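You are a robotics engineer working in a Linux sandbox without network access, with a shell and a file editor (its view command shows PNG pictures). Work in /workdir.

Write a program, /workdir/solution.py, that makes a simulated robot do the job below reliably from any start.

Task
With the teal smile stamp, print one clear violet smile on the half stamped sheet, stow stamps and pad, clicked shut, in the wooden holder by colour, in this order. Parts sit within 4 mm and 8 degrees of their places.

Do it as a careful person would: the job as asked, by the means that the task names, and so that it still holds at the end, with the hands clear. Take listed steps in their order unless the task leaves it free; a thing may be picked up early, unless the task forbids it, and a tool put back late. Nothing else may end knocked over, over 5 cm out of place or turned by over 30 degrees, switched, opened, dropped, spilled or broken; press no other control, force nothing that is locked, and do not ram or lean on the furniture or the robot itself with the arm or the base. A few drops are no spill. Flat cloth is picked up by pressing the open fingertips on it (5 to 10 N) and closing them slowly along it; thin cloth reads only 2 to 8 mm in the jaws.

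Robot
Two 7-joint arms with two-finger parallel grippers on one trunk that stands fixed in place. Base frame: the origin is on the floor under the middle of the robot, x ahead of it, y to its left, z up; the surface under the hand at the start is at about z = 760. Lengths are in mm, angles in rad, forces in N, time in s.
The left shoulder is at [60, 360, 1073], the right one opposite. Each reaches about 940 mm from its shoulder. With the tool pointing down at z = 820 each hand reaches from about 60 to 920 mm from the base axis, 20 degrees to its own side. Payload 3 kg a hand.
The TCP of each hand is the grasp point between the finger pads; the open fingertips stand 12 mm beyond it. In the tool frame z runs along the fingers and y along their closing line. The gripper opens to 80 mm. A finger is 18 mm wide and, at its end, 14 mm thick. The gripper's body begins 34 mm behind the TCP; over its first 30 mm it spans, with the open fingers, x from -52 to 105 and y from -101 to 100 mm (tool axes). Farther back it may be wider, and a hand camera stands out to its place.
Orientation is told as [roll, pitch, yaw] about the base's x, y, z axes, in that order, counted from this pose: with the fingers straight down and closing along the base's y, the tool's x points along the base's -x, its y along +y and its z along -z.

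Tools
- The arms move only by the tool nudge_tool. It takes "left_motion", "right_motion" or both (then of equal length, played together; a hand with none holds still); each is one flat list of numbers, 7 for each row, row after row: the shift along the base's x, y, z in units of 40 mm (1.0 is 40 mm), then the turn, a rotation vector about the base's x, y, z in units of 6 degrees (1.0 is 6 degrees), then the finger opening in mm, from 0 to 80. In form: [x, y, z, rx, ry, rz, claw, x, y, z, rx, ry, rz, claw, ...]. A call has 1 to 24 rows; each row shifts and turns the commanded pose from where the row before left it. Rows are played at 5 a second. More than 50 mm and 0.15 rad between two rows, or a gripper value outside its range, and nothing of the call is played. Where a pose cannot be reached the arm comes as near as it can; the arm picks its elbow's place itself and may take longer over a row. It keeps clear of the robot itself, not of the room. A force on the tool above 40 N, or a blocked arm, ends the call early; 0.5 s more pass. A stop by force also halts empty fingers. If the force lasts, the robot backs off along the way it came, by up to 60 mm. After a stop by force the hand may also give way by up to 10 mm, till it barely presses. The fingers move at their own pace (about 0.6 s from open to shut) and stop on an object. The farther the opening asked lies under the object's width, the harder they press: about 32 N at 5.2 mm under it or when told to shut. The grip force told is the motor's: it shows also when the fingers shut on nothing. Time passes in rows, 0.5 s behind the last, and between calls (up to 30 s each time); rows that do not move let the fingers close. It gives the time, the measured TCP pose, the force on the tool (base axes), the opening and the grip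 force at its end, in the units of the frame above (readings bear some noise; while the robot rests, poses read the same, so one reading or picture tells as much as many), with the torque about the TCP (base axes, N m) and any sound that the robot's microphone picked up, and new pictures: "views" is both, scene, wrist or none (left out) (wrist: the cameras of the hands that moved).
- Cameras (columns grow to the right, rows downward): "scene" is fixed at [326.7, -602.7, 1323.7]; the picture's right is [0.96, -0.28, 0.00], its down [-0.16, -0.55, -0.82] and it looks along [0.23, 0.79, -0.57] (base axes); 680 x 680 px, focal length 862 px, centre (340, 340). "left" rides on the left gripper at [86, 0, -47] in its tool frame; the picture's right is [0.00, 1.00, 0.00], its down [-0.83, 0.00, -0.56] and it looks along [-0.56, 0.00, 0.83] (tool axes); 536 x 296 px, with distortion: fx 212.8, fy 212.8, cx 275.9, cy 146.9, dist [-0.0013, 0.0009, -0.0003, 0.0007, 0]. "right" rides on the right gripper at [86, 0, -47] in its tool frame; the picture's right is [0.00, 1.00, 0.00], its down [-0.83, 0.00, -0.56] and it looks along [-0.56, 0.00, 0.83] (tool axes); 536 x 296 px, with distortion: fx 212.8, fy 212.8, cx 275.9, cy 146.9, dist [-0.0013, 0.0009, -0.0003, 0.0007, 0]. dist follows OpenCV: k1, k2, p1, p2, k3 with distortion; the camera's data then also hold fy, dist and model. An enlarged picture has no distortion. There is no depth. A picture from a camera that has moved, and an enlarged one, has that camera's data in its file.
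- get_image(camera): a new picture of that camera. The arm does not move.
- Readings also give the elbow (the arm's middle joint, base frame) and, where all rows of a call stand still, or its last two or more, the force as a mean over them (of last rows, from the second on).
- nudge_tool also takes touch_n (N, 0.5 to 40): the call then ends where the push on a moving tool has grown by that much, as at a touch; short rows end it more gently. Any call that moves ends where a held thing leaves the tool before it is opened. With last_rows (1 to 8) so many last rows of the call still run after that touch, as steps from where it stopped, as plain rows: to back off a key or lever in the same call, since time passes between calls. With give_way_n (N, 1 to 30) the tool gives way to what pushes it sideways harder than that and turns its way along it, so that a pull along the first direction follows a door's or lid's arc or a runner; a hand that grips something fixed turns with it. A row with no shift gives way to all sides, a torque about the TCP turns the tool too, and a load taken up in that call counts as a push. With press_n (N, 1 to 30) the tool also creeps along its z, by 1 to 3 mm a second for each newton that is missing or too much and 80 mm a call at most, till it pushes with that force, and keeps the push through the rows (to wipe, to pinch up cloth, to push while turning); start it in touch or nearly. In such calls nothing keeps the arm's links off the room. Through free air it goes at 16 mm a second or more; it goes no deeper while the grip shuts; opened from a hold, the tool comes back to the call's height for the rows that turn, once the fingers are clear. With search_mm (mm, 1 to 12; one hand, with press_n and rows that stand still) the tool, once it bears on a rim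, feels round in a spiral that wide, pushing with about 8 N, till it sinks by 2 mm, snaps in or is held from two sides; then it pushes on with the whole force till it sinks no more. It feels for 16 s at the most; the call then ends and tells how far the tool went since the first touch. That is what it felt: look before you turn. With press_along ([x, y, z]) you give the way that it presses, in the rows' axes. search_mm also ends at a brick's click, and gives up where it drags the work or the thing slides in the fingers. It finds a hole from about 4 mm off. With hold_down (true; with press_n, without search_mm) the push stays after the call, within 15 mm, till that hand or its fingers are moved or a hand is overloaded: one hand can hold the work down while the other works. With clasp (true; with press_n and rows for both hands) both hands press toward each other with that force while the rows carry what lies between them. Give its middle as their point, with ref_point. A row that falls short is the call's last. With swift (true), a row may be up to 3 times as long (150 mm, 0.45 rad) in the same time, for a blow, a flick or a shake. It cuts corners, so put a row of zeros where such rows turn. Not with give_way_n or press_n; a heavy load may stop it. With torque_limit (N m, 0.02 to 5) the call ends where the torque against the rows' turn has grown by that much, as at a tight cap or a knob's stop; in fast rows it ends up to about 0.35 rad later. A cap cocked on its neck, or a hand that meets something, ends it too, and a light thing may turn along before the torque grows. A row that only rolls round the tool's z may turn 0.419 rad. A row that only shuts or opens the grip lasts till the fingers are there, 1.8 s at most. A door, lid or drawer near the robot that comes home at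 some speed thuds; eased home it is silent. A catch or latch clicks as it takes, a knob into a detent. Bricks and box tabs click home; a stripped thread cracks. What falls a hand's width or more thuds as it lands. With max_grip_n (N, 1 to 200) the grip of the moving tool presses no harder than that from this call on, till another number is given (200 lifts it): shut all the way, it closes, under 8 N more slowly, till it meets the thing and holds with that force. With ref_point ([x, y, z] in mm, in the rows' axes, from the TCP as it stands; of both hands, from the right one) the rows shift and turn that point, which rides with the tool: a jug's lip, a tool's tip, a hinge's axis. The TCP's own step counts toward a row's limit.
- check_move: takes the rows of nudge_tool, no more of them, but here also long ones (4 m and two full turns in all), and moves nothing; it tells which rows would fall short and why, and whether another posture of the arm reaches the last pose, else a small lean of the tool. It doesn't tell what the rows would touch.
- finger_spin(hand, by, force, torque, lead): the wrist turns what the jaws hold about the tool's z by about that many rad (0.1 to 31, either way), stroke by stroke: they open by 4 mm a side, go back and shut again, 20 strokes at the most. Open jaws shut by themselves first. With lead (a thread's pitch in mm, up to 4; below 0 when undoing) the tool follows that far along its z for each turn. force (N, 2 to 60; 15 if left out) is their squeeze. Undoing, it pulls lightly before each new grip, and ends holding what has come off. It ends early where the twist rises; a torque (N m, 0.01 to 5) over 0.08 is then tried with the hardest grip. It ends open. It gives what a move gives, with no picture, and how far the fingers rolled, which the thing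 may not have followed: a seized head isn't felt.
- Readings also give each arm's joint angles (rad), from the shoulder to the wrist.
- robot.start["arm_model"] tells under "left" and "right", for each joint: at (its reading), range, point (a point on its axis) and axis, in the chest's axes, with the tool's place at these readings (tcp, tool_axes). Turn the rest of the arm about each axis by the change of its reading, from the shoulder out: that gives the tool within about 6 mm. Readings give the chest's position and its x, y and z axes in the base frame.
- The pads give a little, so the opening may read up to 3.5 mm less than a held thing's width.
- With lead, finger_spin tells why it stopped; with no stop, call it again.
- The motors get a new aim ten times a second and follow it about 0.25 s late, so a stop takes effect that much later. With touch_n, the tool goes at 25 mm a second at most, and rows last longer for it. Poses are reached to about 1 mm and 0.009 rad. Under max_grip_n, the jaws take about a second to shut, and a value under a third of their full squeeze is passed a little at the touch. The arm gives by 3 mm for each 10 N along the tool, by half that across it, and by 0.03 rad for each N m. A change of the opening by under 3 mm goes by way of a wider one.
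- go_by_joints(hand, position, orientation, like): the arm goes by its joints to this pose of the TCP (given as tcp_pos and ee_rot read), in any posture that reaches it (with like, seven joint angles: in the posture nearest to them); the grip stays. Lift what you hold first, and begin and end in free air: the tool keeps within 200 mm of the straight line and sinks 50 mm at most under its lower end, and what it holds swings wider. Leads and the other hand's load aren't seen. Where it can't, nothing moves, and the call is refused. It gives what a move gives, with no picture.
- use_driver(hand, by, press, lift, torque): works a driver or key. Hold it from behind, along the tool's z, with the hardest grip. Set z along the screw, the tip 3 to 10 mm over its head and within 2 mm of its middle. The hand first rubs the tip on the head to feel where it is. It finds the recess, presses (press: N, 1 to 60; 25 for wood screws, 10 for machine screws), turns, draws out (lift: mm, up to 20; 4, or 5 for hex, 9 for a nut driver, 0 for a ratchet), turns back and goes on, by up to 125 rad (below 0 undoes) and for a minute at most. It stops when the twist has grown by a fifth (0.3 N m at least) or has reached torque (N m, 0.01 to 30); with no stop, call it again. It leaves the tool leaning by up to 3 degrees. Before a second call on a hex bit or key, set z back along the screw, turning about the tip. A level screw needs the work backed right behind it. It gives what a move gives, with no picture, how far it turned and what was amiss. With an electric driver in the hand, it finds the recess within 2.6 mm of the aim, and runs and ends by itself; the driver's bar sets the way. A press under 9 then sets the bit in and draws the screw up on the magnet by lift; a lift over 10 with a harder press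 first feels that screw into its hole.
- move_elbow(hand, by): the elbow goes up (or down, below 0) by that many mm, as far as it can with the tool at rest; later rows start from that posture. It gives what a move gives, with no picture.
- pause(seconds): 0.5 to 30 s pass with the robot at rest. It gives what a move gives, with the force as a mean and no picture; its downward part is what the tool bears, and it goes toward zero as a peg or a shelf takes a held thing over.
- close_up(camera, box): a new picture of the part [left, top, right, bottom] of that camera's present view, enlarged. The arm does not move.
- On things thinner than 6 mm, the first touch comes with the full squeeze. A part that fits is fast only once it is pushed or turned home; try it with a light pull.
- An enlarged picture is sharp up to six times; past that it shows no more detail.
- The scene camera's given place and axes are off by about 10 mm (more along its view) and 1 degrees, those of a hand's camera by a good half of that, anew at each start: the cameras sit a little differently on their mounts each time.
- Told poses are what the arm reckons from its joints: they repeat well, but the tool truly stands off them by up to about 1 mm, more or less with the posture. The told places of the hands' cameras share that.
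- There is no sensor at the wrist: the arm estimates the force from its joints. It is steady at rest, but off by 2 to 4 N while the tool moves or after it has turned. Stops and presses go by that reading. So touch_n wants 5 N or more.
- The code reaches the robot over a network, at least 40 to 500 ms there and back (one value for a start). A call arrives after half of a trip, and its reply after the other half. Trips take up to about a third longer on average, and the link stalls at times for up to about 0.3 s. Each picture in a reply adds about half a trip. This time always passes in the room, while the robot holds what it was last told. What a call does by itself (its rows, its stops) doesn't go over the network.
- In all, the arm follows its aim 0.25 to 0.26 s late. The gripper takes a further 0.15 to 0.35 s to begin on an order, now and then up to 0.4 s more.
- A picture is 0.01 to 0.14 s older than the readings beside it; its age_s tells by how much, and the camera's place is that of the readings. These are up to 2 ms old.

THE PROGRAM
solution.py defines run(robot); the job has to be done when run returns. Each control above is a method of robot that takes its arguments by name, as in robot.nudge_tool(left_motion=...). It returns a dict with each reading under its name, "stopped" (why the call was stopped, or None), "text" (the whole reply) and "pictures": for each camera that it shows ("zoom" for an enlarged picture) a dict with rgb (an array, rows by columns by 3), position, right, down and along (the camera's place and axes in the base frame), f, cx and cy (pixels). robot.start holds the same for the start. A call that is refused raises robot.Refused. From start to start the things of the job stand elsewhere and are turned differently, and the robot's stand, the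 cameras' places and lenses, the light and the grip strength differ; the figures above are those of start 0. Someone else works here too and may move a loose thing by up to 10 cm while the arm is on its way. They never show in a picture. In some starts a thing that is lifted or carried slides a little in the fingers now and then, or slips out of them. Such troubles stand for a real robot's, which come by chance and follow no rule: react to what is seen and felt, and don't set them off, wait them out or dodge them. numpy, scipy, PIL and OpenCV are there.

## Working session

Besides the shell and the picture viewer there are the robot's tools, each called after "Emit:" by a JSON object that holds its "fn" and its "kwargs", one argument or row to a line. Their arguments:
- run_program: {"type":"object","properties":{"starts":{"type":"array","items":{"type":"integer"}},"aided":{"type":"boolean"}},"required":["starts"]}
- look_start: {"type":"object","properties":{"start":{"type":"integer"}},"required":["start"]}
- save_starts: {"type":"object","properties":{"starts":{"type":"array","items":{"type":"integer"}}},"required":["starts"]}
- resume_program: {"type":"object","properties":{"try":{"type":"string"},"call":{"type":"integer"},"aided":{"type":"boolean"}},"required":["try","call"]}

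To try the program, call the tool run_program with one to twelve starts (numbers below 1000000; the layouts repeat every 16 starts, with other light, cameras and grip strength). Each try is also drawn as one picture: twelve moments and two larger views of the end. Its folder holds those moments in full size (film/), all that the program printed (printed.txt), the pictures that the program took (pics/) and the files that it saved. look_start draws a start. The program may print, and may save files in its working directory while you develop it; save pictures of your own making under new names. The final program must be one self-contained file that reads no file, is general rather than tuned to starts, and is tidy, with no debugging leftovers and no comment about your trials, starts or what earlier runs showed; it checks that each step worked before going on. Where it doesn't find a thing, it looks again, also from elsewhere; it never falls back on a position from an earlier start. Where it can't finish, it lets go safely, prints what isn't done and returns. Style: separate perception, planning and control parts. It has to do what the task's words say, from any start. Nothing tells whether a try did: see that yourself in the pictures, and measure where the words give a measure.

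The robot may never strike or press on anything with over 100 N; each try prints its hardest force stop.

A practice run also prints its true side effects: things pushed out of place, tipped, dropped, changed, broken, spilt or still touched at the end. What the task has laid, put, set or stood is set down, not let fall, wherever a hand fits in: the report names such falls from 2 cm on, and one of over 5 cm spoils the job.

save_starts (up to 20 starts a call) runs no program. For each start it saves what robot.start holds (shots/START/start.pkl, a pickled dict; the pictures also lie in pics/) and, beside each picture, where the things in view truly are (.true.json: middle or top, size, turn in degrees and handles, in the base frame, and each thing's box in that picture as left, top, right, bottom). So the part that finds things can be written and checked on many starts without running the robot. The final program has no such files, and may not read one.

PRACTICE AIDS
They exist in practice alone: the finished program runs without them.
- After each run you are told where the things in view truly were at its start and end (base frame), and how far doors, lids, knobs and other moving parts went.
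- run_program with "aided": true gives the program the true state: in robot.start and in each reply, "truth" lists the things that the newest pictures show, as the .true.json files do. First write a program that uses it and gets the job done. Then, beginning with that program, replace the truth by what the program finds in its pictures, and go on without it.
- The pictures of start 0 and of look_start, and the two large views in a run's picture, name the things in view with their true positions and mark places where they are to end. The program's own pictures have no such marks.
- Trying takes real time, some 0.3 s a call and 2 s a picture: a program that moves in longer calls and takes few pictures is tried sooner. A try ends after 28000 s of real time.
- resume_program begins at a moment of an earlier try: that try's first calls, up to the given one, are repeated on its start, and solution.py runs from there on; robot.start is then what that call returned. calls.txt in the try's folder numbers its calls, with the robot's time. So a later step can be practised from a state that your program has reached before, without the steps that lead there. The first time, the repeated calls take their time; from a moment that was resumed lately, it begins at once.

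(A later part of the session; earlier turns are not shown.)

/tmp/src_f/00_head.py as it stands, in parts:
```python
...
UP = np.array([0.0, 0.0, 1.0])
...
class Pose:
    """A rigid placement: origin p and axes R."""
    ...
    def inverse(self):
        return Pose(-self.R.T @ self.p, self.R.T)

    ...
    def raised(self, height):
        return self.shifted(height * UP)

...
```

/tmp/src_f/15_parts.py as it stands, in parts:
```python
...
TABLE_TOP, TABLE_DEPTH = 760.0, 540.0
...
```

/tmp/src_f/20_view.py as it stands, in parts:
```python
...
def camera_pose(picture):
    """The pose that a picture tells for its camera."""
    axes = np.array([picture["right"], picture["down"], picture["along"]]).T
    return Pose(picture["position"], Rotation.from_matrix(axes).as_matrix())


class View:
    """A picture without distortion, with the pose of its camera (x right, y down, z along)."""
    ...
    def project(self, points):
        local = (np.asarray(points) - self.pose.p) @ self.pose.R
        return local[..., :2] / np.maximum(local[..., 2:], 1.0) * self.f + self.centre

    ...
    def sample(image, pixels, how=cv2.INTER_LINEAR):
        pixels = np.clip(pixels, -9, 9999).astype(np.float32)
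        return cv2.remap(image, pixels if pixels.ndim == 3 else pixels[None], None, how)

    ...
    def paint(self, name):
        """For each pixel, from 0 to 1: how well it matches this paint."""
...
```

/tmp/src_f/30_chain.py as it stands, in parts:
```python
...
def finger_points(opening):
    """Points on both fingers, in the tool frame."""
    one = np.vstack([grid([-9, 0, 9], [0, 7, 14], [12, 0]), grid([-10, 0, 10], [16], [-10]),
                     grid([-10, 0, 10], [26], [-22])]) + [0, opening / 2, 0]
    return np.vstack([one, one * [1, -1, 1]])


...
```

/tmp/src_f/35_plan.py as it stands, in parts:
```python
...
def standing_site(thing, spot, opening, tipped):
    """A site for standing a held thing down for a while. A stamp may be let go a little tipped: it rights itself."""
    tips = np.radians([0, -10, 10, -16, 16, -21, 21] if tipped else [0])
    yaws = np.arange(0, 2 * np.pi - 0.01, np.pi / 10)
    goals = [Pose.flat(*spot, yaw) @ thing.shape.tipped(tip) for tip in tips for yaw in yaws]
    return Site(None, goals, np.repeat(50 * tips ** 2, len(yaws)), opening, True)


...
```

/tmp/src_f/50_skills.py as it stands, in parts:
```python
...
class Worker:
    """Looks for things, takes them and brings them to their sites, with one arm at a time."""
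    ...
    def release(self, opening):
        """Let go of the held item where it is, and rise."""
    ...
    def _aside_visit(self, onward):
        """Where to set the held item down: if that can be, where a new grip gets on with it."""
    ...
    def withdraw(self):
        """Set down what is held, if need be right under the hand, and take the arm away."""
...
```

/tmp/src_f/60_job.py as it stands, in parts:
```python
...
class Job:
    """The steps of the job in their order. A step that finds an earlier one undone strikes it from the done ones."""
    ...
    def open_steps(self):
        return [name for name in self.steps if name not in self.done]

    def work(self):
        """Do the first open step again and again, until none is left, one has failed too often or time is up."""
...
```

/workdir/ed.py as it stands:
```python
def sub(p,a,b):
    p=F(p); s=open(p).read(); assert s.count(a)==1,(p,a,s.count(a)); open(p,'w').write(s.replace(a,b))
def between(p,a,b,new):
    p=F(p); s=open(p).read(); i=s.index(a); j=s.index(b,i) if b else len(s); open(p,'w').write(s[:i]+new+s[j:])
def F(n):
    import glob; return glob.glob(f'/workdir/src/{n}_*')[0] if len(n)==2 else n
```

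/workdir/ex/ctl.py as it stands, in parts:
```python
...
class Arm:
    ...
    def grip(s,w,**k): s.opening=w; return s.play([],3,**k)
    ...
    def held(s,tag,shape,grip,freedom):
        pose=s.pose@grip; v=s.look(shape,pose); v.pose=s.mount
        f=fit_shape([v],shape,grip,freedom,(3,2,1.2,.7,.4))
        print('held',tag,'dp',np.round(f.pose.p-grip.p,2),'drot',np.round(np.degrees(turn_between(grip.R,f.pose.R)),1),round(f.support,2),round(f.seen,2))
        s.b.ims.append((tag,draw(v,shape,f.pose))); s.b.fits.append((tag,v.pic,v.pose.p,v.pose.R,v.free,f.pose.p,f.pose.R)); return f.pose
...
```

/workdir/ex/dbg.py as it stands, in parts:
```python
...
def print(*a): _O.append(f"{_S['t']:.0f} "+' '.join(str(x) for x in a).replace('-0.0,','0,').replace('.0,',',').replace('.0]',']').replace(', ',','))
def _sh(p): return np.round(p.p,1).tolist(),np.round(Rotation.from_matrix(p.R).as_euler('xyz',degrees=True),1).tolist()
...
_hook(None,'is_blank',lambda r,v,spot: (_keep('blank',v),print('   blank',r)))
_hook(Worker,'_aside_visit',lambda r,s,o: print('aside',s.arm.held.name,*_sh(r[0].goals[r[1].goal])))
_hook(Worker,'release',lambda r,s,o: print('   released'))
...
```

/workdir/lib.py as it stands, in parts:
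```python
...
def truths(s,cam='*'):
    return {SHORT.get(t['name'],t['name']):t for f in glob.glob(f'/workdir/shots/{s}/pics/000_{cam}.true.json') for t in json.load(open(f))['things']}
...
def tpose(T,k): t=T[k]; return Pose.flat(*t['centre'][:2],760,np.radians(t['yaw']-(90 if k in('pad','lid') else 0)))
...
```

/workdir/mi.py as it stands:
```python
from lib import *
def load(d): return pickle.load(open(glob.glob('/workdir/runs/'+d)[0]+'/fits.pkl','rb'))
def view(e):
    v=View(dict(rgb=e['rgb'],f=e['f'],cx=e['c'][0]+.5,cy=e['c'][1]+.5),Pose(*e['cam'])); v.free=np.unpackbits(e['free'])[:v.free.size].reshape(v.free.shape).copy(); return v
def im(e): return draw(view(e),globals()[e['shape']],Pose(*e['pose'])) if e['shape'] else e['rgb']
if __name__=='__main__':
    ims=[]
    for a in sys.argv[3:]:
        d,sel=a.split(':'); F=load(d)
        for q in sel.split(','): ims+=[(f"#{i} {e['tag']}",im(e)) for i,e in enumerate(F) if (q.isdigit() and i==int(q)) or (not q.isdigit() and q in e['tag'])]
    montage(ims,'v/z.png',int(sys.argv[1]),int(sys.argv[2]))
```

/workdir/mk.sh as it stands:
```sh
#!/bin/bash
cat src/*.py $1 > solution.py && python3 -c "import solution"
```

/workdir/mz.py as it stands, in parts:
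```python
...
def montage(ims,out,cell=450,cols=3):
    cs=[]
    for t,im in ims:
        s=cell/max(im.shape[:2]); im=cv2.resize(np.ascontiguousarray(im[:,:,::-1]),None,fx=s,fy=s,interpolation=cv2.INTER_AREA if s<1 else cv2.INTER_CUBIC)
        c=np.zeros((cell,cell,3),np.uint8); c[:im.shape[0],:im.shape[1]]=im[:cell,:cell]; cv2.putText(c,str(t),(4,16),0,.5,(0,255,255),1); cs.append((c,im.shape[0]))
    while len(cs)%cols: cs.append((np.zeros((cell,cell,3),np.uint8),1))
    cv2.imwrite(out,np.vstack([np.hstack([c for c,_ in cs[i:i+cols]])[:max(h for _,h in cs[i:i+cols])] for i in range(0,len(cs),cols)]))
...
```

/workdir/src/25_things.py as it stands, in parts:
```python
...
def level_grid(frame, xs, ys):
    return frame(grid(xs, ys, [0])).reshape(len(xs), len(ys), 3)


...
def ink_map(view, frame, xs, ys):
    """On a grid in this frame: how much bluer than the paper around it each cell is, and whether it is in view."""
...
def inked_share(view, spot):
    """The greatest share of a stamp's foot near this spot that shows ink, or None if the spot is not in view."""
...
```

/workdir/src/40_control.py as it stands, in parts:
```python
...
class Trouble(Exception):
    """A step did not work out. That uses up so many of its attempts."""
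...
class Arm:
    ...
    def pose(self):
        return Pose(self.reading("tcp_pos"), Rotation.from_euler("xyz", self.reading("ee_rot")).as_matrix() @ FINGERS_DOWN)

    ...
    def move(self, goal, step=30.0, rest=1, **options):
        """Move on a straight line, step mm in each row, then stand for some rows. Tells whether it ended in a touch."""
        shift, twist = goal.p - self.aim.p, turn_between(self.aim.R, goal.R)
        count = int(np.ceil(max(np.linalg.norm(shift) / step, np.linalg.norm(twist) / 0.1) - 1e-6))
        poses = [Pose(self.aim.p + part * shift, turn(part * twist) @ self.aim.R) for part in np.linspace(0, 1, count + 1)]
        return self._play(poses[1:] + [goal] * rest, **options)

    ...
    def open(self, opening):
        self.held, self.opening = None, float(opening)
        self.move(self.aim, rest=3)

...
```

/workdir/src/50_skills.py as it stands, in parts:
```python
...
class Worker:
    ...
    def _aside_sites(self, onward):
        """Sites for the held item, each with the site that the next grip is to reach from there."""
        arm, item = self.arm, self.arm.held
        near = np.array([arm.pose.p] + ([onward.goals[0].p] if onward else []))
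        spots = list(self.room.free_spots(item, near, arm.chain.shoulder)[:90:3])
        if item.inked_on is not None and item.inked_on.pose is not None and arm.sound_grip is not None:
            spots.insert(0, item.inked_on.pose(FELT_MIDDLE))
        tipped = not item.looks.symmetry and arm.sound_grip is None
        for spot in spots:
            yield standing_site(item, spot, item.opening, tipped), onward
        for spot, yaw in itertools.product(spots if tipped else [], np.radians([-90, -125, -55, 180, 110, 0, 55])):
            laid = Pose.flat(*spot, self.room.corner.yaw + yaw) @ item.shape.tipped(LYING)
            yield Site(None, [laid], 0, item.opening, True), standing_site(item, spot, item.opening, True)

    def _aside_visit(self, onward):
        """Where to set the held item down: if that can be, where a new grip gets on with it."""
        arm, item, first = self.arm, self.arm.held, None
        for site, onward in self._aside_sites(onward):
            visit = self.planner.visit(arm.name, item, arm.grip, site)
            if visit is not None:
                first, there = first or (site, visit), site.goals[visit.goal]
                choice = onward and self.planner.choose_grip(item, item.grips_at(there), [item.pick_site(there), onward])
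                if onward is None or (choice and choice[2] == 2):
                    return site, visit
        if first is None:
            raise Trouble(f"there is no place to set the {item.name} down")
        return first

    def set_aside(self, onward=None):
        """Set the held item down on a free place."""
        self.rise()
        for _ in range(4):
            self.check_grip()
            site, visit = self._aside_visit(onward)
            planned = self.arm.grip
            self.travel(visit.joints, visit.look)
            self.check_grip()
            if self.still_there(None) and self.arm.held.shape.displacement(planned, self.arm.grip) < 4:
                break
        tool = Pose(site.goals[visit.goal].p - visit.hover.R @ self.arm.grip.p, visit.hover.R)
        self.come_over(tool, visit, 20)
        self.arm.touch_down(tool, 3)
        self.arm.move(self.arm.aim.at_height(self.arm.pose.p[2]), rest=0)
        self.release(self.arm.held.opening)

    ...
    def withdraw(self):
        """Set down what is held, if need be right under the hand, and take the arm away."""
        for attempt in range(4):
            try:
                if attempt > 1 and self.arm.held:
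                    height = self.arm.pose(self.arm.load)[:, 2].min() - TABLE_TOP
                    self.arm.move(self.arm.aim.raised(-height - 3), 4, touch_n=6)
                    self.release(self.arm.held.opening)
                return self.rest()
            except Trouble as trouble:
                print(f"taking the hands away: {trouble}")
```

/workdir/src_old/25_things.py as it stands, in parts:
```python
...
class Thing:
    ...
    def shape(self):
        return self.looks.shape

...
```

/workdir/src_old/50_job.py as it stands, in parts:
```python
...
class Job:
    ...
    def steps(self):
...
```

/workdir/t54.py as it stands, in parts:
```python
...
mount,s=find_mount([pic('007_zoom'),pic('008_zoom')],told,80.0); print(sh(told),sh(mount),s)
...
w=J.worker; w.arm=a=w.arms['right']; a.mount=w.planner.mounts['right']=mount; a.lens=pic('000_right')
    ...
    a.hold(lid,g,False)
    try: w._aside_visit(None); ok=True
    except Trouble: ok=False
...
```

```bash
cd /workdir; cat > /tmp/e3.py <<'E'
from ed import *
sub('50','''        for spot in spots:
            yield standing_site(item, spot, item.opening, tipped), onward
''','''        fingertips = arm.grip.inverse()(finger_points(item.opening))[:, 2].min()
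        for spot in spots:
            yield standing_site(item, spot + np.clip(2 - fingertips, 0, 6) * UP, item.opening, tipped), onward
''')
sub('50','''        """Where to set the held item down: if that can be, where a new grip gets on with it."""''','''        """Where to set the held item down, or None: if that can be, where a new grip gets on with it."""''')
sub('50','''        if first is None:
            raise Trouble(f"there is no place to set the {item.name} down")
        return first
''','''        return first

    def set_down_here(self):
        """Lower the held item on to whatever is under it, and let go."""
        arm = self.arm
        height = arm.pose(arm.load)[:, 2].min() - TABLE_TOP
        arm.move(arm.aim.raised(-height - 3), 2, touch_n=6)
        self.release(arm.held.opening)
''')
sub('50','''        """Set the held item down on a free place."""''','''        """Set the held item down on a free place or, if the hand can get to none, where it is."""''')
sub('50','''            site, visit = self._aside_visit(onward)
            planned''','''            site, visit = self._aside_visit(onward) or (None, None)
            if visit is None:
                return self.set_down_here()
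            planned''')
sub('50','''                    height = self.arm.pose(self.arm.load)[:, 2].min() - TABLE_TOP
                    self.arm.move(self.arm.aim.raised(-height - 3), 4, touch_n=6)
                    self.release(self.arm.held.opening)
''','''                    self.set_down_here()
''')
sub('/workdir/ex/dbg.py',"print('aside',s.arm.held.name,*_sh(r[0].goals[r[1].goal]))","print('aside',s.arm.held.name,r and _sh(r[0].goals[r[1].goal]))")
sub('/workdir/t54.py',"w._aside_visit(None); ok=True","ok=w._aside_visit(None) is not None")
E
PYTHONPATH=. python3 /tmp/e3.py; ./mk.sh; head -5 lib.py; python3 t54.py | tail -9 | awk '{print $(NF-1),$NF}' | tr '\n' ';'
cat > t55.py <<'E'
from mi import *
import json,os
def pic(f): d=json.load(open(f[:-4]+'.json')); d['rgb']=cv2.imread(f)[...,::-1].copy(); return d
ims=[]
for dd in sorted(glob.glob('runs/'+sys.argv[1])):
    best=None
    for f in sorted(glob.glob(dd+'/pics/*_zoom.png'))[20:]:
        d=pic(f); v=View(d,camera_pose(d)); h,w=d['rgb'].shape[:2]
        if d['f']<330 or v.pose.p[2]>1020 or v.paint('paper').mean()<.35: continue
        r=v.pose.R@np.r_[(np.array([w/2,h/2])-v.centre)/v.f,1]; spot=v.pose.p+r*(760-v.pose.p[2])/r[2]
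        st=np.arange(-25,25.1,.4); ink,shown=ink_map(v,Pose(spot),st,st); D=np.hypot(st[:,None],st); K=(D<11)/(D<11).sum()-((D>12)&(D<18))/((D>12)&(D<18)).sum()
        S=cv2.filter2D((ink>.1).astype(np.float32),-1,K,borderType=cv2.BORDER_CONSTANT); i,j=np.unravel_index(S.argmax(),S.shape)
        if S.max()>.2: best=(v,spot+[st[i],st[j],0],f); break
    if best is None: print(dd,'none'); continue
    v,spot,f=best; st=np.arange(-17,17,.12); im_=v.sample(v.rgb,v.project(level_grid(Pose(spot),-st,-st)),cv2.INTER_CUBIC)
    ims.append((dd.split('start')[1]+' %.2f'%(inked_share(v,spot) or 0),np.clip(im_*(200/np.median(im_)),0,255).astype(np.uint8)))
montage(ims,'v/z.png',180,6)
E
python3 t55.py '068_*'; ls runs/068_start248/film; python3 - <<'E'
from mi import *
F=sorted(glob.glob('runs/068_start248/pics/*_zoom.png'))
montage([(f[-12:],cv2.imread(f)[...,::-1].copy()) for f in (F[-7],F[-6],F[-5],F[-1])],'v/y.png',500,2)
E
```

```text
import pickle,json,glob,sys,time
for f in sorted(glob.glob('/workdir/src/*.py')): exec(compile(open(f).read(),f,'exec'))
from mz import montage
SHORT={'teal smile stamp':'Ts','pink wink stamp':'Ps','cream heart stamp':'Cs','cover of the teal stamp':'Tc','cover of the pink stamp':'Pc','cover of the cream stamp':'Cc','violet ink pad':'pad','lid of the violet ink pad':'lid','wooden stamp holder':'hold','half stamped sheet':'sheet'}
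STARTS=list(range(16))+list(range(100,116))
2.0 True;3.7 True;2.0 True;3.0 True;4.0 True;0.9 True;2.1 True;2.1 True;4.1 True;00_0s.png
01_22s.png
02_47s.png
03_72s.png
04_97s.png
05_125s.png
06_156s.png
07_198s.png
08_246s.png
09_312s.png
10_388s.png
11_457s.png
```

View /workdir/v/z.png

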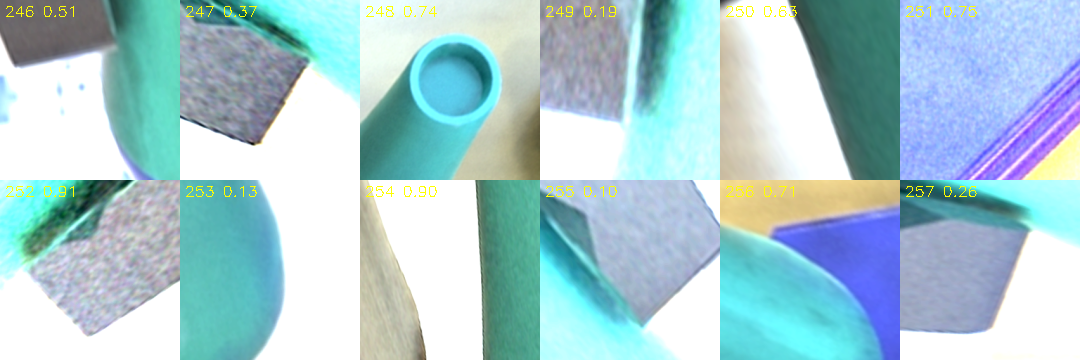

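View /workdir/v/y.png

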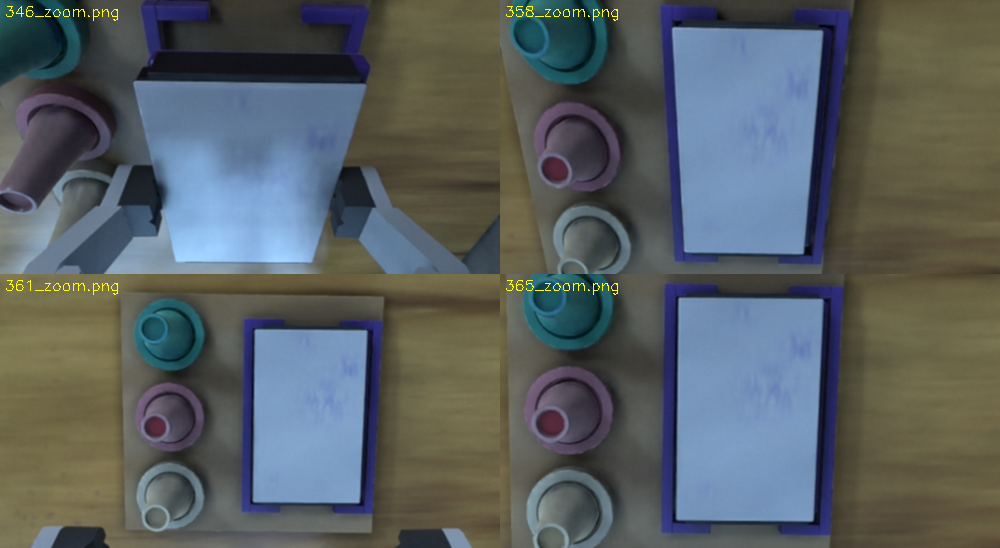

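```bash
cd /workdir; python3 - <<'E'
s=open('t55.py').read()
s=s.replace("    best=None\n","    best=None; T=truths(int(dd.split('start')[1])%16); T['sheet']['yaw']=7; SH=tpose(T,'sheet')\n")
s=s.replace("        st=np.arange(-25,25.1,.4)","        loc=SH.inverse()(spot)\n        if not(-150<loc[0]<0 and abs(loc[1])<105): continue\n        st=np.arange(-25,25.1,.4)")
s=s.replace("if S.max()>.2: best=(v,spot+[st[i],st[j],0],f); break","if S.max()>.2 and v.sample(v.paint('teal'),v.project(level_grid(Pose(spot),st[45:80],st[45:80]))).mean()<.1: best=(v,spot+[st[i],st[j],0],f)")
open('t55.py','w').write(s)
E
python3 t55.py '068_*'
```

```text
(no output)
```

View /workdir/v/z.png

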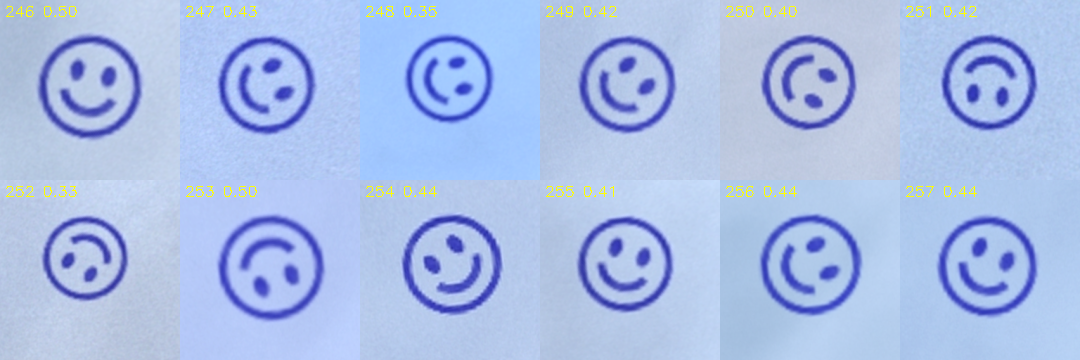

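```bash
cd /workdir; cat > ex/e29.py <<'E'
def _run(robot):
    job=Job(robot); g=np.random.default_rng(); N=[0]
    job.steps={k:v for k,v in job.steps.items() if k==job.FIND or 'the pad' in k}
    old=globals()['pin_down']
    def pd(v,L,p):
        r=old(v,L,p); N[0]+=1
        if N[0]>1: return r
        a=g.integers(4)*np.pi/2; d=np.round(g.uniform(1.2,2.6)*np.array([np.cos(a),np.sin(a),0]),1); print('off',d[:2].tolist()); return r@Pose(d)
    globals()['pin_down']=pd
    if g.random()<.3:
        av=Worker._aside_visit; M=[0]
        def none(s,o):
            M[0]+=1
            if M[0]==1: print('HERE'); return None
            return av(s,o)
        Worker._aside_visit=none
    Job.SECONDS=330; job.work(); job.worker.withdraw(); print('open',job.open_steps())
E
./mk.sh "ex/dbg.py ex/e29.py"
```

```text
(no output)
```

Emit:
{"fn": "run_program", "kwargs": {
  "starts": [246,247,248,250,251,252,253,254,255,257],
  "aided": true
}}

```text
start 246: the program ran to its end; ended at 219 s after 186 calls; force stops 0; side effects: none; picture: runs/069_start246/film.png
truly, at the start (base frame, mm): teal smile stamp middle [732.0, 11.0, 780.0], turned -91.0 degrees; half stamped sheet middle [673.0, -241.0, 760.0], its own corners [[513.0, -155.0, 760.0], [539.0, -364.0, 760.0], [834.0, -327.0, 760.0], [808.0, -119.0, 761.0]], 100% lying open; wooden stamp holder middle [763.0, 157.0, 774.0], turned -47.0 degrees; violet ink pad middle [583.0, -57.0, 766.0], turned -92.0 degrees; cover of the teal stamp middle [568.0, 40.0, 763.0], turned -104.0 degrees; cover of the pink stamp middle [586.0, 256.0, 763.0], turned 118.0 degrees; cover of the cream stamp middle [595.0, 121.0, 763.0], turned -109.0 degrees; lid of the violet ink pad middle [786.0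, -68.0, 766.0], turned -105.0 degrees; pink wink stamp middle [669.0, 25.0, 780.0], turned -5.0 degrees; cream heart stamp middle [828.0, 12.0, 780.0], turned 94.0 degrees
truly, at the end (base frame, mm): teal smile stamp middle [732.0, 11.0, 780.0], turned -91.0 degrees; half stamped sheet middle [673.0, -241.0, 760.0], its own corners [[513.0, -155.0, 760.0], [539.0, -364.0, 760.0], [834.0, -327.0, 760.0], [808.0, -119.0, 761.0]], 100% lying open; wooden stamp holder middle [763.0, 157.0, 774.0], turned -47.0 degrees; violet ink pad middle [740.0, 182.0, 786.0], turned -47.0 degrees; cover of the teal stamp middle [568.0, 40.0, 763.0], turned -104.0 degrees; cover of the pink stamp middle [586.0, 256.0, 763.0], turned 118.0 degrees; cover of the cream stamp middle [595.0, 121.0, 763.0], turned -109.0 degrees; lid of the violet ink pad middle [741.0, 180.0, 790.0], turned -47.0 degrees; pink wink stamp middle [669.0, 25.0, 780.0], turned -5.0 degrees; cream heart stamp middle [828.0, 12.0, 780.0], turned 94.0 degrees
50 off [-2.2,0] | 67 shut the pad: the pad did not click shut; it stopped 1.6 mm over its seat | 69 SLID #26 False ([0.5,-0.1,1.4],[0,2,-0]) | 69 HERE | 108 aside lid ([648.1,-451.9,760],[0,0,0]) | 219 open [] | 219 cpu 20

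start 247: the program ran to its end; ended at 178 s after 122 calls; force stops 0; side effects: none; picture: runs/069_start247/film.png
truly, at the start (base frame, mm): teal smile stamp middle [754.0, -72.0, 780.0], turned -86.0 degrees; half stamped sheet middle [673.0, -341.0, 760.0], its own corners [[513.0, -255.0, 760.0], [539.0, -464.0, 760.0], [834.0, -427.0, 760.0], [808.0, -219.0, 761.0]], 100% lying open; wooden stamp holder middle [717.0, 141.0, 774.0], turned 128.0 degrees; violet ink pad middle [607.0, -150.0, 766.0], turned -95.0 degrees; cover of the teal stamp middle [544.0, -67.0, 763.0], turned 114.0 degrees; cover of the pink stamp middle [558.0, 126.0, 763.0], turned 139.0 degrees; cover of the cream stamp middle [545.0, 17.0, 763.0], turned -161.0 degrees; lid of the violet ink pad middle [812.0, -150.0, 766.0], turned -103.0 degrees; pink wink stamp middle [696.0, -58.0, 780.0], turned 9.0 degrees; cream heart stamp middle [848.0, -41.0, 780.0], turned -140.0 degrees
truly, at the end (base frame, mm): teal smile stamp middle [754.0, -72.0, 780.0], turned -86.0 degrees; half stamped sheet middle [673.0, -341.0, 760.0], its own corners [[513.0, -255.0, 760.0], [539.0, -464.0, 760.0], [834.0, -427.0, 760.0], [808.0, -219.0, 761.0]], 100% lying open; wooden stamp holder middle [717.0, 141.0, 774.0], turned 128.0 degrees; violet ink pad middle [739.0, 113.0, 786.0], turned 128.0 degrees; cover of the teal stamp middle [544.0, -67.0, 763.0], turned 114.0 degrees; cover of the pink stamp middle [558.0, 126.0, 763.0], turned 139.0 degrees; cover of the cream stamp middle [545.0, 17.0, 763.0], turned -161.0 degrees; lid of the violet ink pad middle [738.0, 115.0, 790.0], turned 128.0 degrees; pink wink stamp middle [696.0, -58.0, 780.0], turned 9.0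 degrees; cream heart stamp middle [848.0, -41.0, 780.0], turned -140.0 degrees
78 off [0,-2.1] | 178 open [] | 178 cpu 16

start 248: the program ran to its end; ended at 375 s after 250 calls; force stops 0; side effects: none; picture: runs/069_start248/film.png
truly, at the start (base frame, mm): teal smile stamp middle [771.0, 66.0, 780.0], turned -151.0 degrees; half stamped sheet middle [623.0, -191.0, 760.0], its own corners [[463.0, -105.0, 760.0], [489.0, -314.0, 760.0], [784.0, -277.0, 760.0], [758.0, -69.0, 761.0]], 100% lying open; wooden stamp holder middle [677.0, 186.0, 774.0], turned -92.0 degrees; violet ink pad middle [573.0, 3.0, 766.0], turned -96.0 degrees; cover of the teal stamp middle [513.0, 88.0, 763.0], turned -110.0 degrees; cover of the pink stamp middle [490.0, 243.0, 763.0], turned -123.0 degrees; cover of the cream stamp middle [510.0, 160.0, 763.0], turned -11.0 degrees; lid of the violet ink pad middle [754.0, -6.0, 766.0], turned -81.0 degrees; pink wink stamp middle [638.0, 68.0, 780.0], turned -4.0 degrees; cream heart stamp middle [859.0, 185.0, 780.0], turned 56.0 degrees
truly, at the end (base frame, mm): teal smile stamp middle [771.0, 66.0, 780.0], turned -151.0 degrees; half stamped sheet middle [623.0, -191.0, 760.0], its own corners [[463.0, -105.0, 760.0], [489.0, -314.0, 760.0], [784.0, -277.0, 760.0], [758.0, -69.0, 761.0]], 100% lying open; wooden stamp holder middle [674.0, 193.0, 774.0], turned -93.0 degrees; violet ink pad middle [676.0, 227.0, 786.0], turned -93.0 degrees; cover of the teal stamp middle [513.0, 88.0, 763.0], turned -110.0 degrees; cover of the pink stamp middle [490.0, 243.0, 763.0], turned -123.0 degrees; cover of the cream stamp middle [510.0, 160.0, 763.0], turned -11.0 degrees; lid of the violet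 ink pad middle [676.0, 224.0, 790.0], turned -93.0 degrees; pink wink stamp middle [638.0, 68.0, 780.0], turned -4.0 degrees; cream heart stamp middle [859.0, 185.0, 780.0], turned 56.0 degrees
66 off [-1.5,0] | 86 shut the pad: the pad did not click shut; it stopped 0.7 mm over its seat | 90 SLID #24 False ([0,-0.1,1.8],[0,3,0]) | 90 HERE | 135 aside lid ([648.6,-400,760],[0,0,18]) | 278 stow the pad: the pad is not in its place | 303 aside pad ([571.9,-0.3,760],[0,0,108]) | 375 open [] | 375 cpu 25

start 250: the program ran to its end; ended at 200 s after 171 calls; force stops 0; side effects: none; picture: runs/069_start250/film.png
truly, at the start (base frame, mm): teal smile stamp middle [741.0, 37.0, 780.0], turned -174.0 degrees; half stamped sheet middle [673.0, -241.0, 760.0], its own corners [[513.0, -155.0, 760.0], [539.0, -364.0, 760.0], [834.0, -327.0, 760.0], [808.0, -119.0, 761.0]], 100% lying open; wooden stamp holder middle [694.0, 162.0, 774.0], turned -95.0 degrees; violet ink pad middle [633.0, -59.0, 766.0], turned -105.0 degrees; cover of the teal stamp middle [596.0, 26.0, 763.0], turned -83.0 degrees; cover of the pink stamp middle [671.0, 281.0, 763.0], turned -6.0 degrees; cover of the cream stamp middle [541.0, 13.0, 763.0], turned 55.0 degrees; lid of the violet ink pad middle [789.0, -59.0, 766.0], turned -99.0 degrees; pink wink stamp middle [683.0, 44.0, 780.0], turned 17.0 degrees; cream heart stamp middle [813.0, 57.0, 780.0], turned 179.0 degrees
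truly, at the end (base frame, mm): teal smile stamp middle [741.0, 37.0, 780.0], turned -174.0 degrees; half stamped sheet middle [673.0, -241.0, 760.0], its own corners [[513.0, -155.0, 760.0], [539.0, -364.0, 760.0], [834.0, -327.0, 760.0], [808.0, -119.0, 761.0]], 100% lying open; wooden stamp holder middle [694.0, 162.0, 774.0], turned -95.0 degrees; violet ink pad middle [696.0, 196.0, 786.0], turned -95.0 degrees; cover of the teal stamp middle [596.0, 26.0, 763.0], turned -83.0 degrees; cover of the pink stamp middle [671.0, 281.0, 763.0], turned -6.0 degrees; cover of the cream stamp middle [541.0, 13.0, 763.0], turned 55.0 degrees; lid of the violet ink pad middle [696.0, 194.0, 790.0], turned -95.0 degrees; pink wink stamp middle [683.0, 44.0, 780.0], turned 17.0 degrees; cream heart stamp middle [813.0, 57.0, 780.0], turned 179.0 degrees
41 off [0,-1.6] | 58 shut the pad: the pad did not click shut; it stopped 0.9 mm over its seat | 60 aside lid ([702.3,-449.1,760],[0,0,180]) | 64 SLID #22 False ([-1.8,-0.1,0.5],[0,0,-0]) | 150 !! STOP nudge_tool stopped in row 3 (left hand): the held thing left the tool; the commanded pose is now the measured one | 152 shut the pad: the pad slipped out of the fingers | 200 open [] | 200 cpu 17

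start 251: the program ran to its end; ended at 157 s after 113 calls; force stops 0; side effects: none; picture: runs/069_start251/film.png
truly, at the start (base frame, mm): teal smile stamp middle [751.0, -72.0, 780.0], turned 130.0 degrees; half stamped sheet middle [673.0, -341.0, 760.0], its own corners [[513.0, -255.0, 760.0], [539.0, -464.0, 760.0], [834.0, -427.0, 760.0], [808.0, -219.0, 761.0]], 100% lying open; wooden stamp holder middle [781.0, 81.0, 774.0], turned 90.0 degrees; violet ink pad middle [571.0, -167.0, 766.0], turned -136.0 degrees; cover of the teal stamp middle [586.0, -60.0, 763.0], turned -38.0 degrees; cover of the pink stamp middle [550.0, 147.0, 763.0], turned 96.0 degrees; cover of the cream stamp middle [585.0, 19.0, 763.0], turned -99.0 degrees; lid of the violet ink pad middle [745.0, -166.0, 766.0], turned 70.0 degrees; pink wink stamp middle [665.0, -85.0, 780.0], turned 13.0 degrees; cream heart stamp middle [875.0, -75.0, 780.0], turned -78.0 degrees
truly, at the end (base frame, mm): teal smile stamp middle [751.0, -72.0, 780.0], turned 130.0 degrees; half stamped sheet middle [673.0, -341.0, 760.0], its own corners [[513.0, -255.0, 760.0], [539.0, -464.0, 760.0], [834.0, -427.0, 760.0], [808.0, -219.0, 761.0]], 100% lying open; wooden stamp holder middle [781.0, 81.0, 774.0], turned 90.0 degrees; violet ink pad middle [783.0, 47.0, 786.0], turned 91.0 degrees; cover of the teal stamp middle [586.0, -60.0, 763.0], turned -38.0 degrees; cover of the pink stamp middle [550.0, 147.0, 763.0], turned 96.0 degrees; cover of the cream stamp middle [585.0, 19.0, 763.0], turned -99.0 degrees; lid of the violet ink pad middle [783.0, 49.0, 790.0], turned 91.0 degrees; pink wink stamp middle [665.0, -85.0, 780.0], turned 13.0 degrees;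 cream heart stamp middle [875.0, -75.0, 780.0], turned -78.0 degrees
64 off [0,-2] | 157 open [] | 157 cpu 15

start 252: the program ran to its end; ended at 238 s after 161 calls; force stops 0; side effects: none; picture: runs/069_start252/film.png
truly, at the start (base frame, mm): teal smile stamp middle [732.0, 208.0, 780.0], turned 91.0 degrees; half stamped sheet middle [623.0, -91.0, 760.0], its own corners [[463.0, -5.0, 760.0], [489.0, -214.0, 760.0], [784.0, -177.0, 760.0], [758.0, 31.0, 761.0]], 100% lying open; wooden stamp holder middle [710.0, 343.0, 774.0], turned -148.0 degrees; violet ink pad middle [553.0, 96.0, 766.0], turned -98.0 degrees; cover of the teal stamp middle [528.0, 169.0, 763.0], turned -170.0 degrees; cover of the pink stamp middle [497.0, 273.0, 763.0], turned -142.0 degrees; cover of the cream stamp middle [552.0, 271.0, 763.0], turned 29.0 degrees; lid of the violet ink pad middle [723.0, 112.0, 766.0], turned -89.0 degrees; pink wink stamp middle [625.0, 195.0, 780.0], turned -13.0 degrees; cream heart stamp middle [880.0, 224.0, 780.0], turned 102.0 degrees
truly, at the end (base frame, mm): teal smile stamp middle [732.0, 208.0, 780.0], turned 91.0 degrees; half stamped sheet middle [623.0, -91.0, 760.0], its own corners [[463.0, -5.0, 760.0], [489.0, -214.0, 760.0], [784.0, -177.0, 760.0], [758.0, 31.0, 761.0]], 100% lying open; wooden stamp holder middle [705.0, 348.0, 774.0], turned -149.0 degrees; violet ink pad middle [734.0, 366.0, 786.0], turned -148.0 degrees; cover of the teal stamp middle [528.0, 169.0, 763.0], turned -170.0 degrees; cover of the pink stamp middle [497.0, 273.0, 763.0], turned -142.0 degrees; cover of the cream stamp middle [552.0, 271.0, 763.0], turned 29.0 degrees; lid of the violet ink pad middle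 [732.0, 365.0, 790.0], turned -148.0 degrees; pink wink stamp middle [625.0, 195.0, 780.0], turned -13.0 degrees; cream heart stamp middle [880.0, 224.0, 780.0], turned 102.0 degrees
56 off [-1.6,0] | 145 stow the pad: the pad is not in its place | 172 aside pad ([520.8,373.4,760],[0,0,72]) | 238 open [] | 238 cpu 16

start 253: the program ran to its end; ended at 127 s after 106 calls; force stops 0; side effects: none; picture: runs/069_start253/film.png
truly, at the start (base frame, mm): teal smile stamp middle [738.0, -3.0, 780.0], turned -103.0 degrees; half stamped sheet middle [673.0, -291.0, 760.0], its own corners [[513.0, -205.0, 760.0], [539.0, -414.0, 760.0], [834.0, -377.0, 760.0], [808.0, -169.0, 761.0]], 100% lying open; wooden stamp holder middle [782.0, 127.0, 774.0], turned -90.0 degrees; violet ink pad middle [585.0, -112.0, 766.0], turned -76.0 degrees; cover of the teal stamp middle [574.0, 2.0, 763.0], turned -86.0 degrees; cover of the pink stamp middle [679.0, 234.0, 763.0], turned -169.0 degrees; cover of the cream stamp middle [595.0, 46.0, 763.0], turned -91.0 degrees; lid of the violet ink pad middle [744.0, -122.0, 766.0], turned -81.0 degrees; pink wink stamp middle [659.0, 10.0, 780.0], turned 40.0 degrees; cream heart stamp middle [835.0, -40.0, 780.0], turned -140.0 degrees
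truly, at the end (base frame, mm): teal smile stamp middle [738.0, -3.0, 780.0], turned -103.0 degrees; half stamped sheet middle [673.0, -291.0, 760.0], its own corners [[513.0, -205.0, 760.0], [539.0, -414.0, 760.0], [834.0, -377.0, 760.0], [808.0, -169.0, 761.0]], 100% lying open; wooden stamp holder middle [782.0, 127.0, 774.0], turned -90.0 degrees; violet ink pad middle [784.0, 161.0, 786.0], turned -90.0 degrees; cover of the teal stamp middle [574.0, 2.0, 763.0], turned -86.0 degrees; cover of the pink stamp middle [679.0, 234.0, 763.0], turned -169.0 degrees; cover of the cream stamp middle [595.0, 46.0, 763.0], turned -91.0 degrees; lid of the violet ink pad middle [784.0, 158.0, 790.0], turned -90.0 degrees; pink wink stamp middle [659.0, 10.0, 780.0], turned 40.0 degrees; cream heart stamp middle [835.0, -40.0, 780.0], turned -140.0 degrees
48 off [1.9,0] | 127 open [] | 127 cpu 13

start 254: the program ran to its end; ended at 205 s after 156 calls; force stops 0; side effects: none; picture: runs/069_start254/film.png
truly, at the start (base frame, mm): teal smile stamp middle [776.0, 24.0, 780.0], turned 144.0 degrees; half stamped sheet middle [673.0, -241.0, 760.0], its own corners [[513.0, -155.0, 760.0], [539.0, -364.0, 760.0], [834.0, -327.0, 760.0], [808.0, -119.0, 761.0]], 100% lying open; wooden stamp holder middle [739.0, 178.0, 774.0], turned -104.0 degrees; violet ink pad middle [618.0, -58.0, 766.0], turned -61.0 degrees; cover of the teal stamp middle [552.0, 142.0, 763.0], turned -1.0 degrees; cover of the pink stamp middle [572.0, 277.0, 763.0], turned -13.0 degrees; cover of the cream stamp middle [612.0, 165.0, 763.0], turned -71.0 degrees; lid of the violet ink pad middle [745.0, -68.0, 766.0], turned 1.0 degrees; pink wink stamp middle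 [698.0, 28.0, 780.0], turned 13.0 degrees; cream heart stamp middle [882.0, 20.0, 780.0], turned 153.0 degrees
truly, at the end (base frame, mm): teal smile stamp middle [776.0, 24.0, 780.0], turned 144.0 degrees; half stamped sheet middle [673.0, -241.0, 760.0], its own corners [[513.0, -155.0, 760.0], [539.0, -364.0, 760.0], [834.0, -327.0, 760.0], [808.0, -119.0, 761.0]], 100% lying open; wooden stamp holder middle [739.0, 178.0, 774.0], turned -104.0 degrees; violet ink pad middle [747.0, 212.0, 786.0], turned -103.0 degrees; cover of the teal stamp middle [552.0, 142.0, 763.0], turned -1.0 degrees; cover of the pink stamp middle [572.0, 277.0, 763.0], turned -13.0 degrees; cover of the cream stamp middle [612.0, 165.0, 763.0], turned -71.0 degrees; lid of the violet ink pad middle [747.0, 209.0, 790.0], turned -103.0 degrees; pink wink stamp middle [698.0, 28.0, 780.0], turned 13.0 degrees; cream heart stamp middle [882.0, 20.0, 780.0], turned 153.0 degrees
55 off [0,2.3] | 73 shut the pad: the pad did not click shut; it stopped 1.6 mm over its seat | 76 SLID #24 False ([-0.2,0,-1.1],[-1,2,0]) | 76 aside lid ([571.3,48.9,760],[0,0,-90]) | 205 open [] | 205 cpu 15

start 255: the program ran to its end; ended at 146 s after 112 calls; force stops 0; side effects: none; picture: runs/069_start255/film.png
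truly, at the start (base frame, mm): teal smile stamp middle [697.0, 23.0, 780.0], turned -87.0 degrees; half stamped sheet middle [623.0, -241.0, 760.0], its own corners [[463.0, -155.0, 760.0], [489.0, -364.0, 760.0], [784.0, -327.0, 760.0], [758.0, -119.0, 761.0]], 100% lying open; wooden stamp holder middle [701.0, 230.0, 774.0], turned -10.0 degrees; violet ink pad middle [577.0, -68.0, 766.0], turned -112.0 degrees; cover of the teal stamp middle [544.0, 18.0, 763.0], turned -90.0 degrees; cover of the pink stamp middle [532.0, 209.0, 763.0], turned -99.0 degrees; cover of the cream stamp middle [551.0, 91.0, 763.0], turned -61.0 degrees; lid of the violet ink pad middle [734.0, -78.0, 766.0], turned -98.0 degrees; pink wink stamp middle [640.0, 49.0, 780.0], turned -62.0 degrees; cream heart stamp middle [753.0, 66.0, 780.0], turned -115.0 degrees
truly, at the end (base frame, mm): teal smile stamp middle [697.0, 23.0, 780.0], turned -87.0 degrees; half stamped sheet middle [623.0, -241.0, 760.0], its own corners [[463.0, -155.0, 760.0], [489.0, -364.0, 760.0], [784.0, -327.0, 760.0], [758.0, -119.0, 761.0]], 100% lying open; wooden stamp holder middle [701.0, 230.0, 774.0], turned -10.0 degrees; violet ink pad middle [667.0, 234.0, 787.0], turned -11.0 degrees; cover of the teal stamp middle [544.0, 18.0, 763.0], turned -90.0 degrees; cover of the pink stamp middle [532.0, 209.0, 763.0], turned -99.0 degrees; cover of the cream stamp middle [551.0, 91.0, 763.0], turned -61.0 degrees; lid of the violet ink pad middle [669.0, 234.0, 791.0], turned -11.0 degrees; pink wink stamp middle [640.0, 49.0, 780.0], turned -62.0 degrees; cream heart stamp middle [753.0, 66.0, 780.0], turned -115.0 degrees
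60 off [1.3,0] | 146 open [] | 146 cpu 13

start 257: the program ran to its end; ended at 197 s after 171 calls; force stops 0; side effects: none; picture: runs/069_start257/film.png
truly, at the start (base frame, mm): teal smile stamp middle [789.0, -122.0, 780.0], turned -82.0 degrees; half stamped sheet middle [723.0, -391.0, 760.0], its own corners [[563.0, -305.0, 760.0], [589.0, -514.0, 760.0], [884.0, -477.0, 760.0], [858.0, -269.0, 761.0]], 100% lying open; wooden stamp holder middle [762.0, 31.0, 774.0], turned -88.0 degrees; violet ink pad middle [658.0, -233.0, 766.0], turned -78.0 degrees; cover of the teal stamp middle [657.0, -111.0, 763.0], turned -172.0 degrees; cover of the pink stamp middle [630.0, -20.0, 763.0], turned 22.0 degrees; cover of the cream stamp middle [596.0, -127.0, 763.0], turned 77.0 degrees; lid of the violet ink pad middle [798.0, -207.0, 766.0], turned -108.0 degrees; pink wink stamp middle [705.0, -129.0, 780.0], turned 40.0 degrees; cream heart stamp middle [889.0, -114.0, 780.0], turned 9.0 degrees
truly, at the end (base frame, mm): teal smile stamp middle [789.0, -122.0, 780.0], turned -82.0 degrees; half stamped sheet middle [723.0, -391.0, 760.0], its own corners [[563.0, -305.0, 760.0], [589.0, -514.0, 760.0], [884.0, -477.0, 760.0], [858.0, -269.0, 761.0]], 100% lying open; wooden stamp holder middle [762.0, 31.0, 774.0], turned -88.0 degrees; violet ink pad middle [760.0, 66.0, 786.0], turned -89.0 degrees; cover of the teal stamp middle [657.0, -111.0, 763.0], turned -172.0 degrees; cover of the pink stamp middle [630.0, -20.0, 763.0], turned 22.0 degrees; cover of the cream stamp middle [596.0, -127.0, 763.0], turned 77.0 degrees; lid of the violet ink pad middle [760.0, 64.0, 790.0], turned -89.0 degrees; pink wink stamp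 middle [705.0, -129.0, 780.0], turned 40.0 degrees; cream heart stamp middle [889.0, -114.0, 780.0], turned 9.0 degrees
37 off [0,2.4] | 54 shut the pad: the pad did not click shut; it stopped 1.2 mm over its seat | 57 SLID #21 False ([-0.3,-0.3,1.8],[0,-3,-0]) | 57 HERE | 96 aside lid ([697.7,-601.3,760],[0,0,162]) | 197 open [] | 197 cpu 18
```

```bash
cd /workdir; for s in 248 252; do grep -B17 -A3 'not in its place' runs/069_start$s/out.txt | cut -c1-150; echo; done; grep -c . /dev/null; for f in runs/069_*/out.txt runs/06[03]_*/out.txt; do grep touch $f | tail -1 | cut -c8-42 | sed 's/ w.*//' | tr '\n' ' '; done
```

```text
155    grip lid ('right',0,[0,0,15],2)
158    #35 see lid [648.8,-400.2,760] [0,0,17.9] d 0.3 sc 0.98 col 1.00 ([649,-400,766],108,0)
176    #39 see pad [573.5,3.1,760] [0,0,173.4] d 1.3 sc 0.87 col 1.00 ([572,3,766],-96,0)
180    #41 pin True [-2.2,0.3,-0] ([572,3,766],-96,0)
189    touch [0.3,0,1.9] w 58.9 ([571,1,773],-97,0)
196    heard snap
197    press 8 [570.8,0.5,782.6] ([572,1,770],-96,0)
200    press 15 [570.7,0.4,782.5] ([571,0,770],-96,0)
205    released
205    grip pad ('left',0,[0,2,22],2)
220    #43 see pad [571.5,1.6,760] [0,0,174.1] d 1.2 sc 0.98 col 1.00 ([572,3,766],-96,0)
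236    #45 NOT pad [572.8,9.4,760] [0,0,179.9] d 6.2 sc 0.00 col 0.00 ([536,8,962],-96,0)
236 done: shut the pad
238    #48 see holder [679.1,186.4,760] [0,0,-91.9] d 1.7 sc 0.94 col 1.00 ([677,186,774],-92,0)
252    touch [0,-0.1,5.2] w 58.6 ([680,221,791],-92,0)
275    released
278    #50 see pad [675.6,227.2,779.8] [0,0,177] d 1.0 sc 0.92 col 1.00 ([675,228,786],-93,0)
278 stow the pad: the pad is not in its place
278    grip pad ('left',0,[0,2,22],2)
287    #52 see pad [674.6,227.6,779.8] [0,0,177.3] d 1.1 sc 0.96 col 1.00 ([675,228,786],-93,0)
303 aside pad ([571.9,-0.3,760],[0,0,108])

36    #14 see lid [722.6,111.1,760] [0,0,-178.7] d 1.6 sc 0.97 col 1.00 ([723,112,766],-89,0)
51    #18 see pad [551.8,95.5,760] [0,0,172] d 3.2 sc 1.00 col 1.00 ([553,96,766],-98,0)
56    #20 pin True [1.7,-0.1,-0] ([553,96,766],-98,0)
56 off [-1.6,0]
66    touch [-0.1,-0.1,2] w 58.5 ([555,93,773],-98,0)
74    heard snap
75    press 8 [554.4,93.2,784.9] ([554,94,770],-98,0)
78    press 15 [554.6,93.2,784.8] ([554,94,770],-98,0)
83    released
83    grip pad ('left',0,[0,2,22],2)
87    #22 see pad [553.7,95.8,760] [0,0,172.5] d 1.2 sc 0.98 col 1.00 ([554,97,766],-98,0)
103    #24 NOT pad [547.7,91,760] [0,0,-178] d 8.6 sc 0.00 col 0.00 ([590,92,962],-98,0)
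103 done: shut the pad
107    #27 see holder [710.3,343.2,760] [0,0,-147.9] d 0.9 sc 0.91 col 1.00 ([710,343,774],-148,0)
121    touch [0.5,0.5,6.1] w 58.7 ([740,362,792],-149,0)
144    released
145    #29 see pad [732.4,365.7,779.8] [0,0,121.6] d 0.5 sc 0.95 col 1.00 ([733,366,786],-149,0)
145 stow the pad: the pad is not in its place
145    grip pad ('left',0,[0,2,22],2)
156    #31 see pad [732.6,364.8,779.8] [0,0,121.7] d 1.0 sc 0.98 col 1.00 ([733,366,786],-149,0)
172 aside pad ([520.8,373.4,760],[0,0,72])

0
touch [0.2,-0.2,-0.2] touch [0.4,-0.5,0.1] touch [0.8,0.1,0.2] touch [-0.3,0.4,0.1] touch [0.6,-0.7,0.2] touch [0,0,0.3] touch [0.5,-0.8,0.6] touch [0.1,0.4,0.4] touch [0.3,-0.6,1.5] touch [0.3,0.5,0.1] touch [0,-0.1,0.2] touch [0.9,0.4,0.4] touch [0.2,-0.1,0.1] touch [0.3,0,0.6] touch [0,-0.1,0.1] touch [0.1,0.3,0.1] touch [0.8,-0.4,0] touch [0.1,0,5.5] touch [0,-0.2,0.7] touch [-0.1,0.1,0.4] touch [0.4,0.1,1.5] touch [0.6,0.2,0.4] touch [0.6,-0.2,0.7] touch [0.7,-0.4,0.3] touch [0.3,-0.1,0.6] touch [0,-0.3,0] touch [0.1,-0.2,0.3] touch [0.5,0,0.3] touch [0.4,0,-0.1] touch [0.4,-0.2,0.1] touch [0.4,0.5,-0.1] touch [0.3,-0.6,-0.3] 
```

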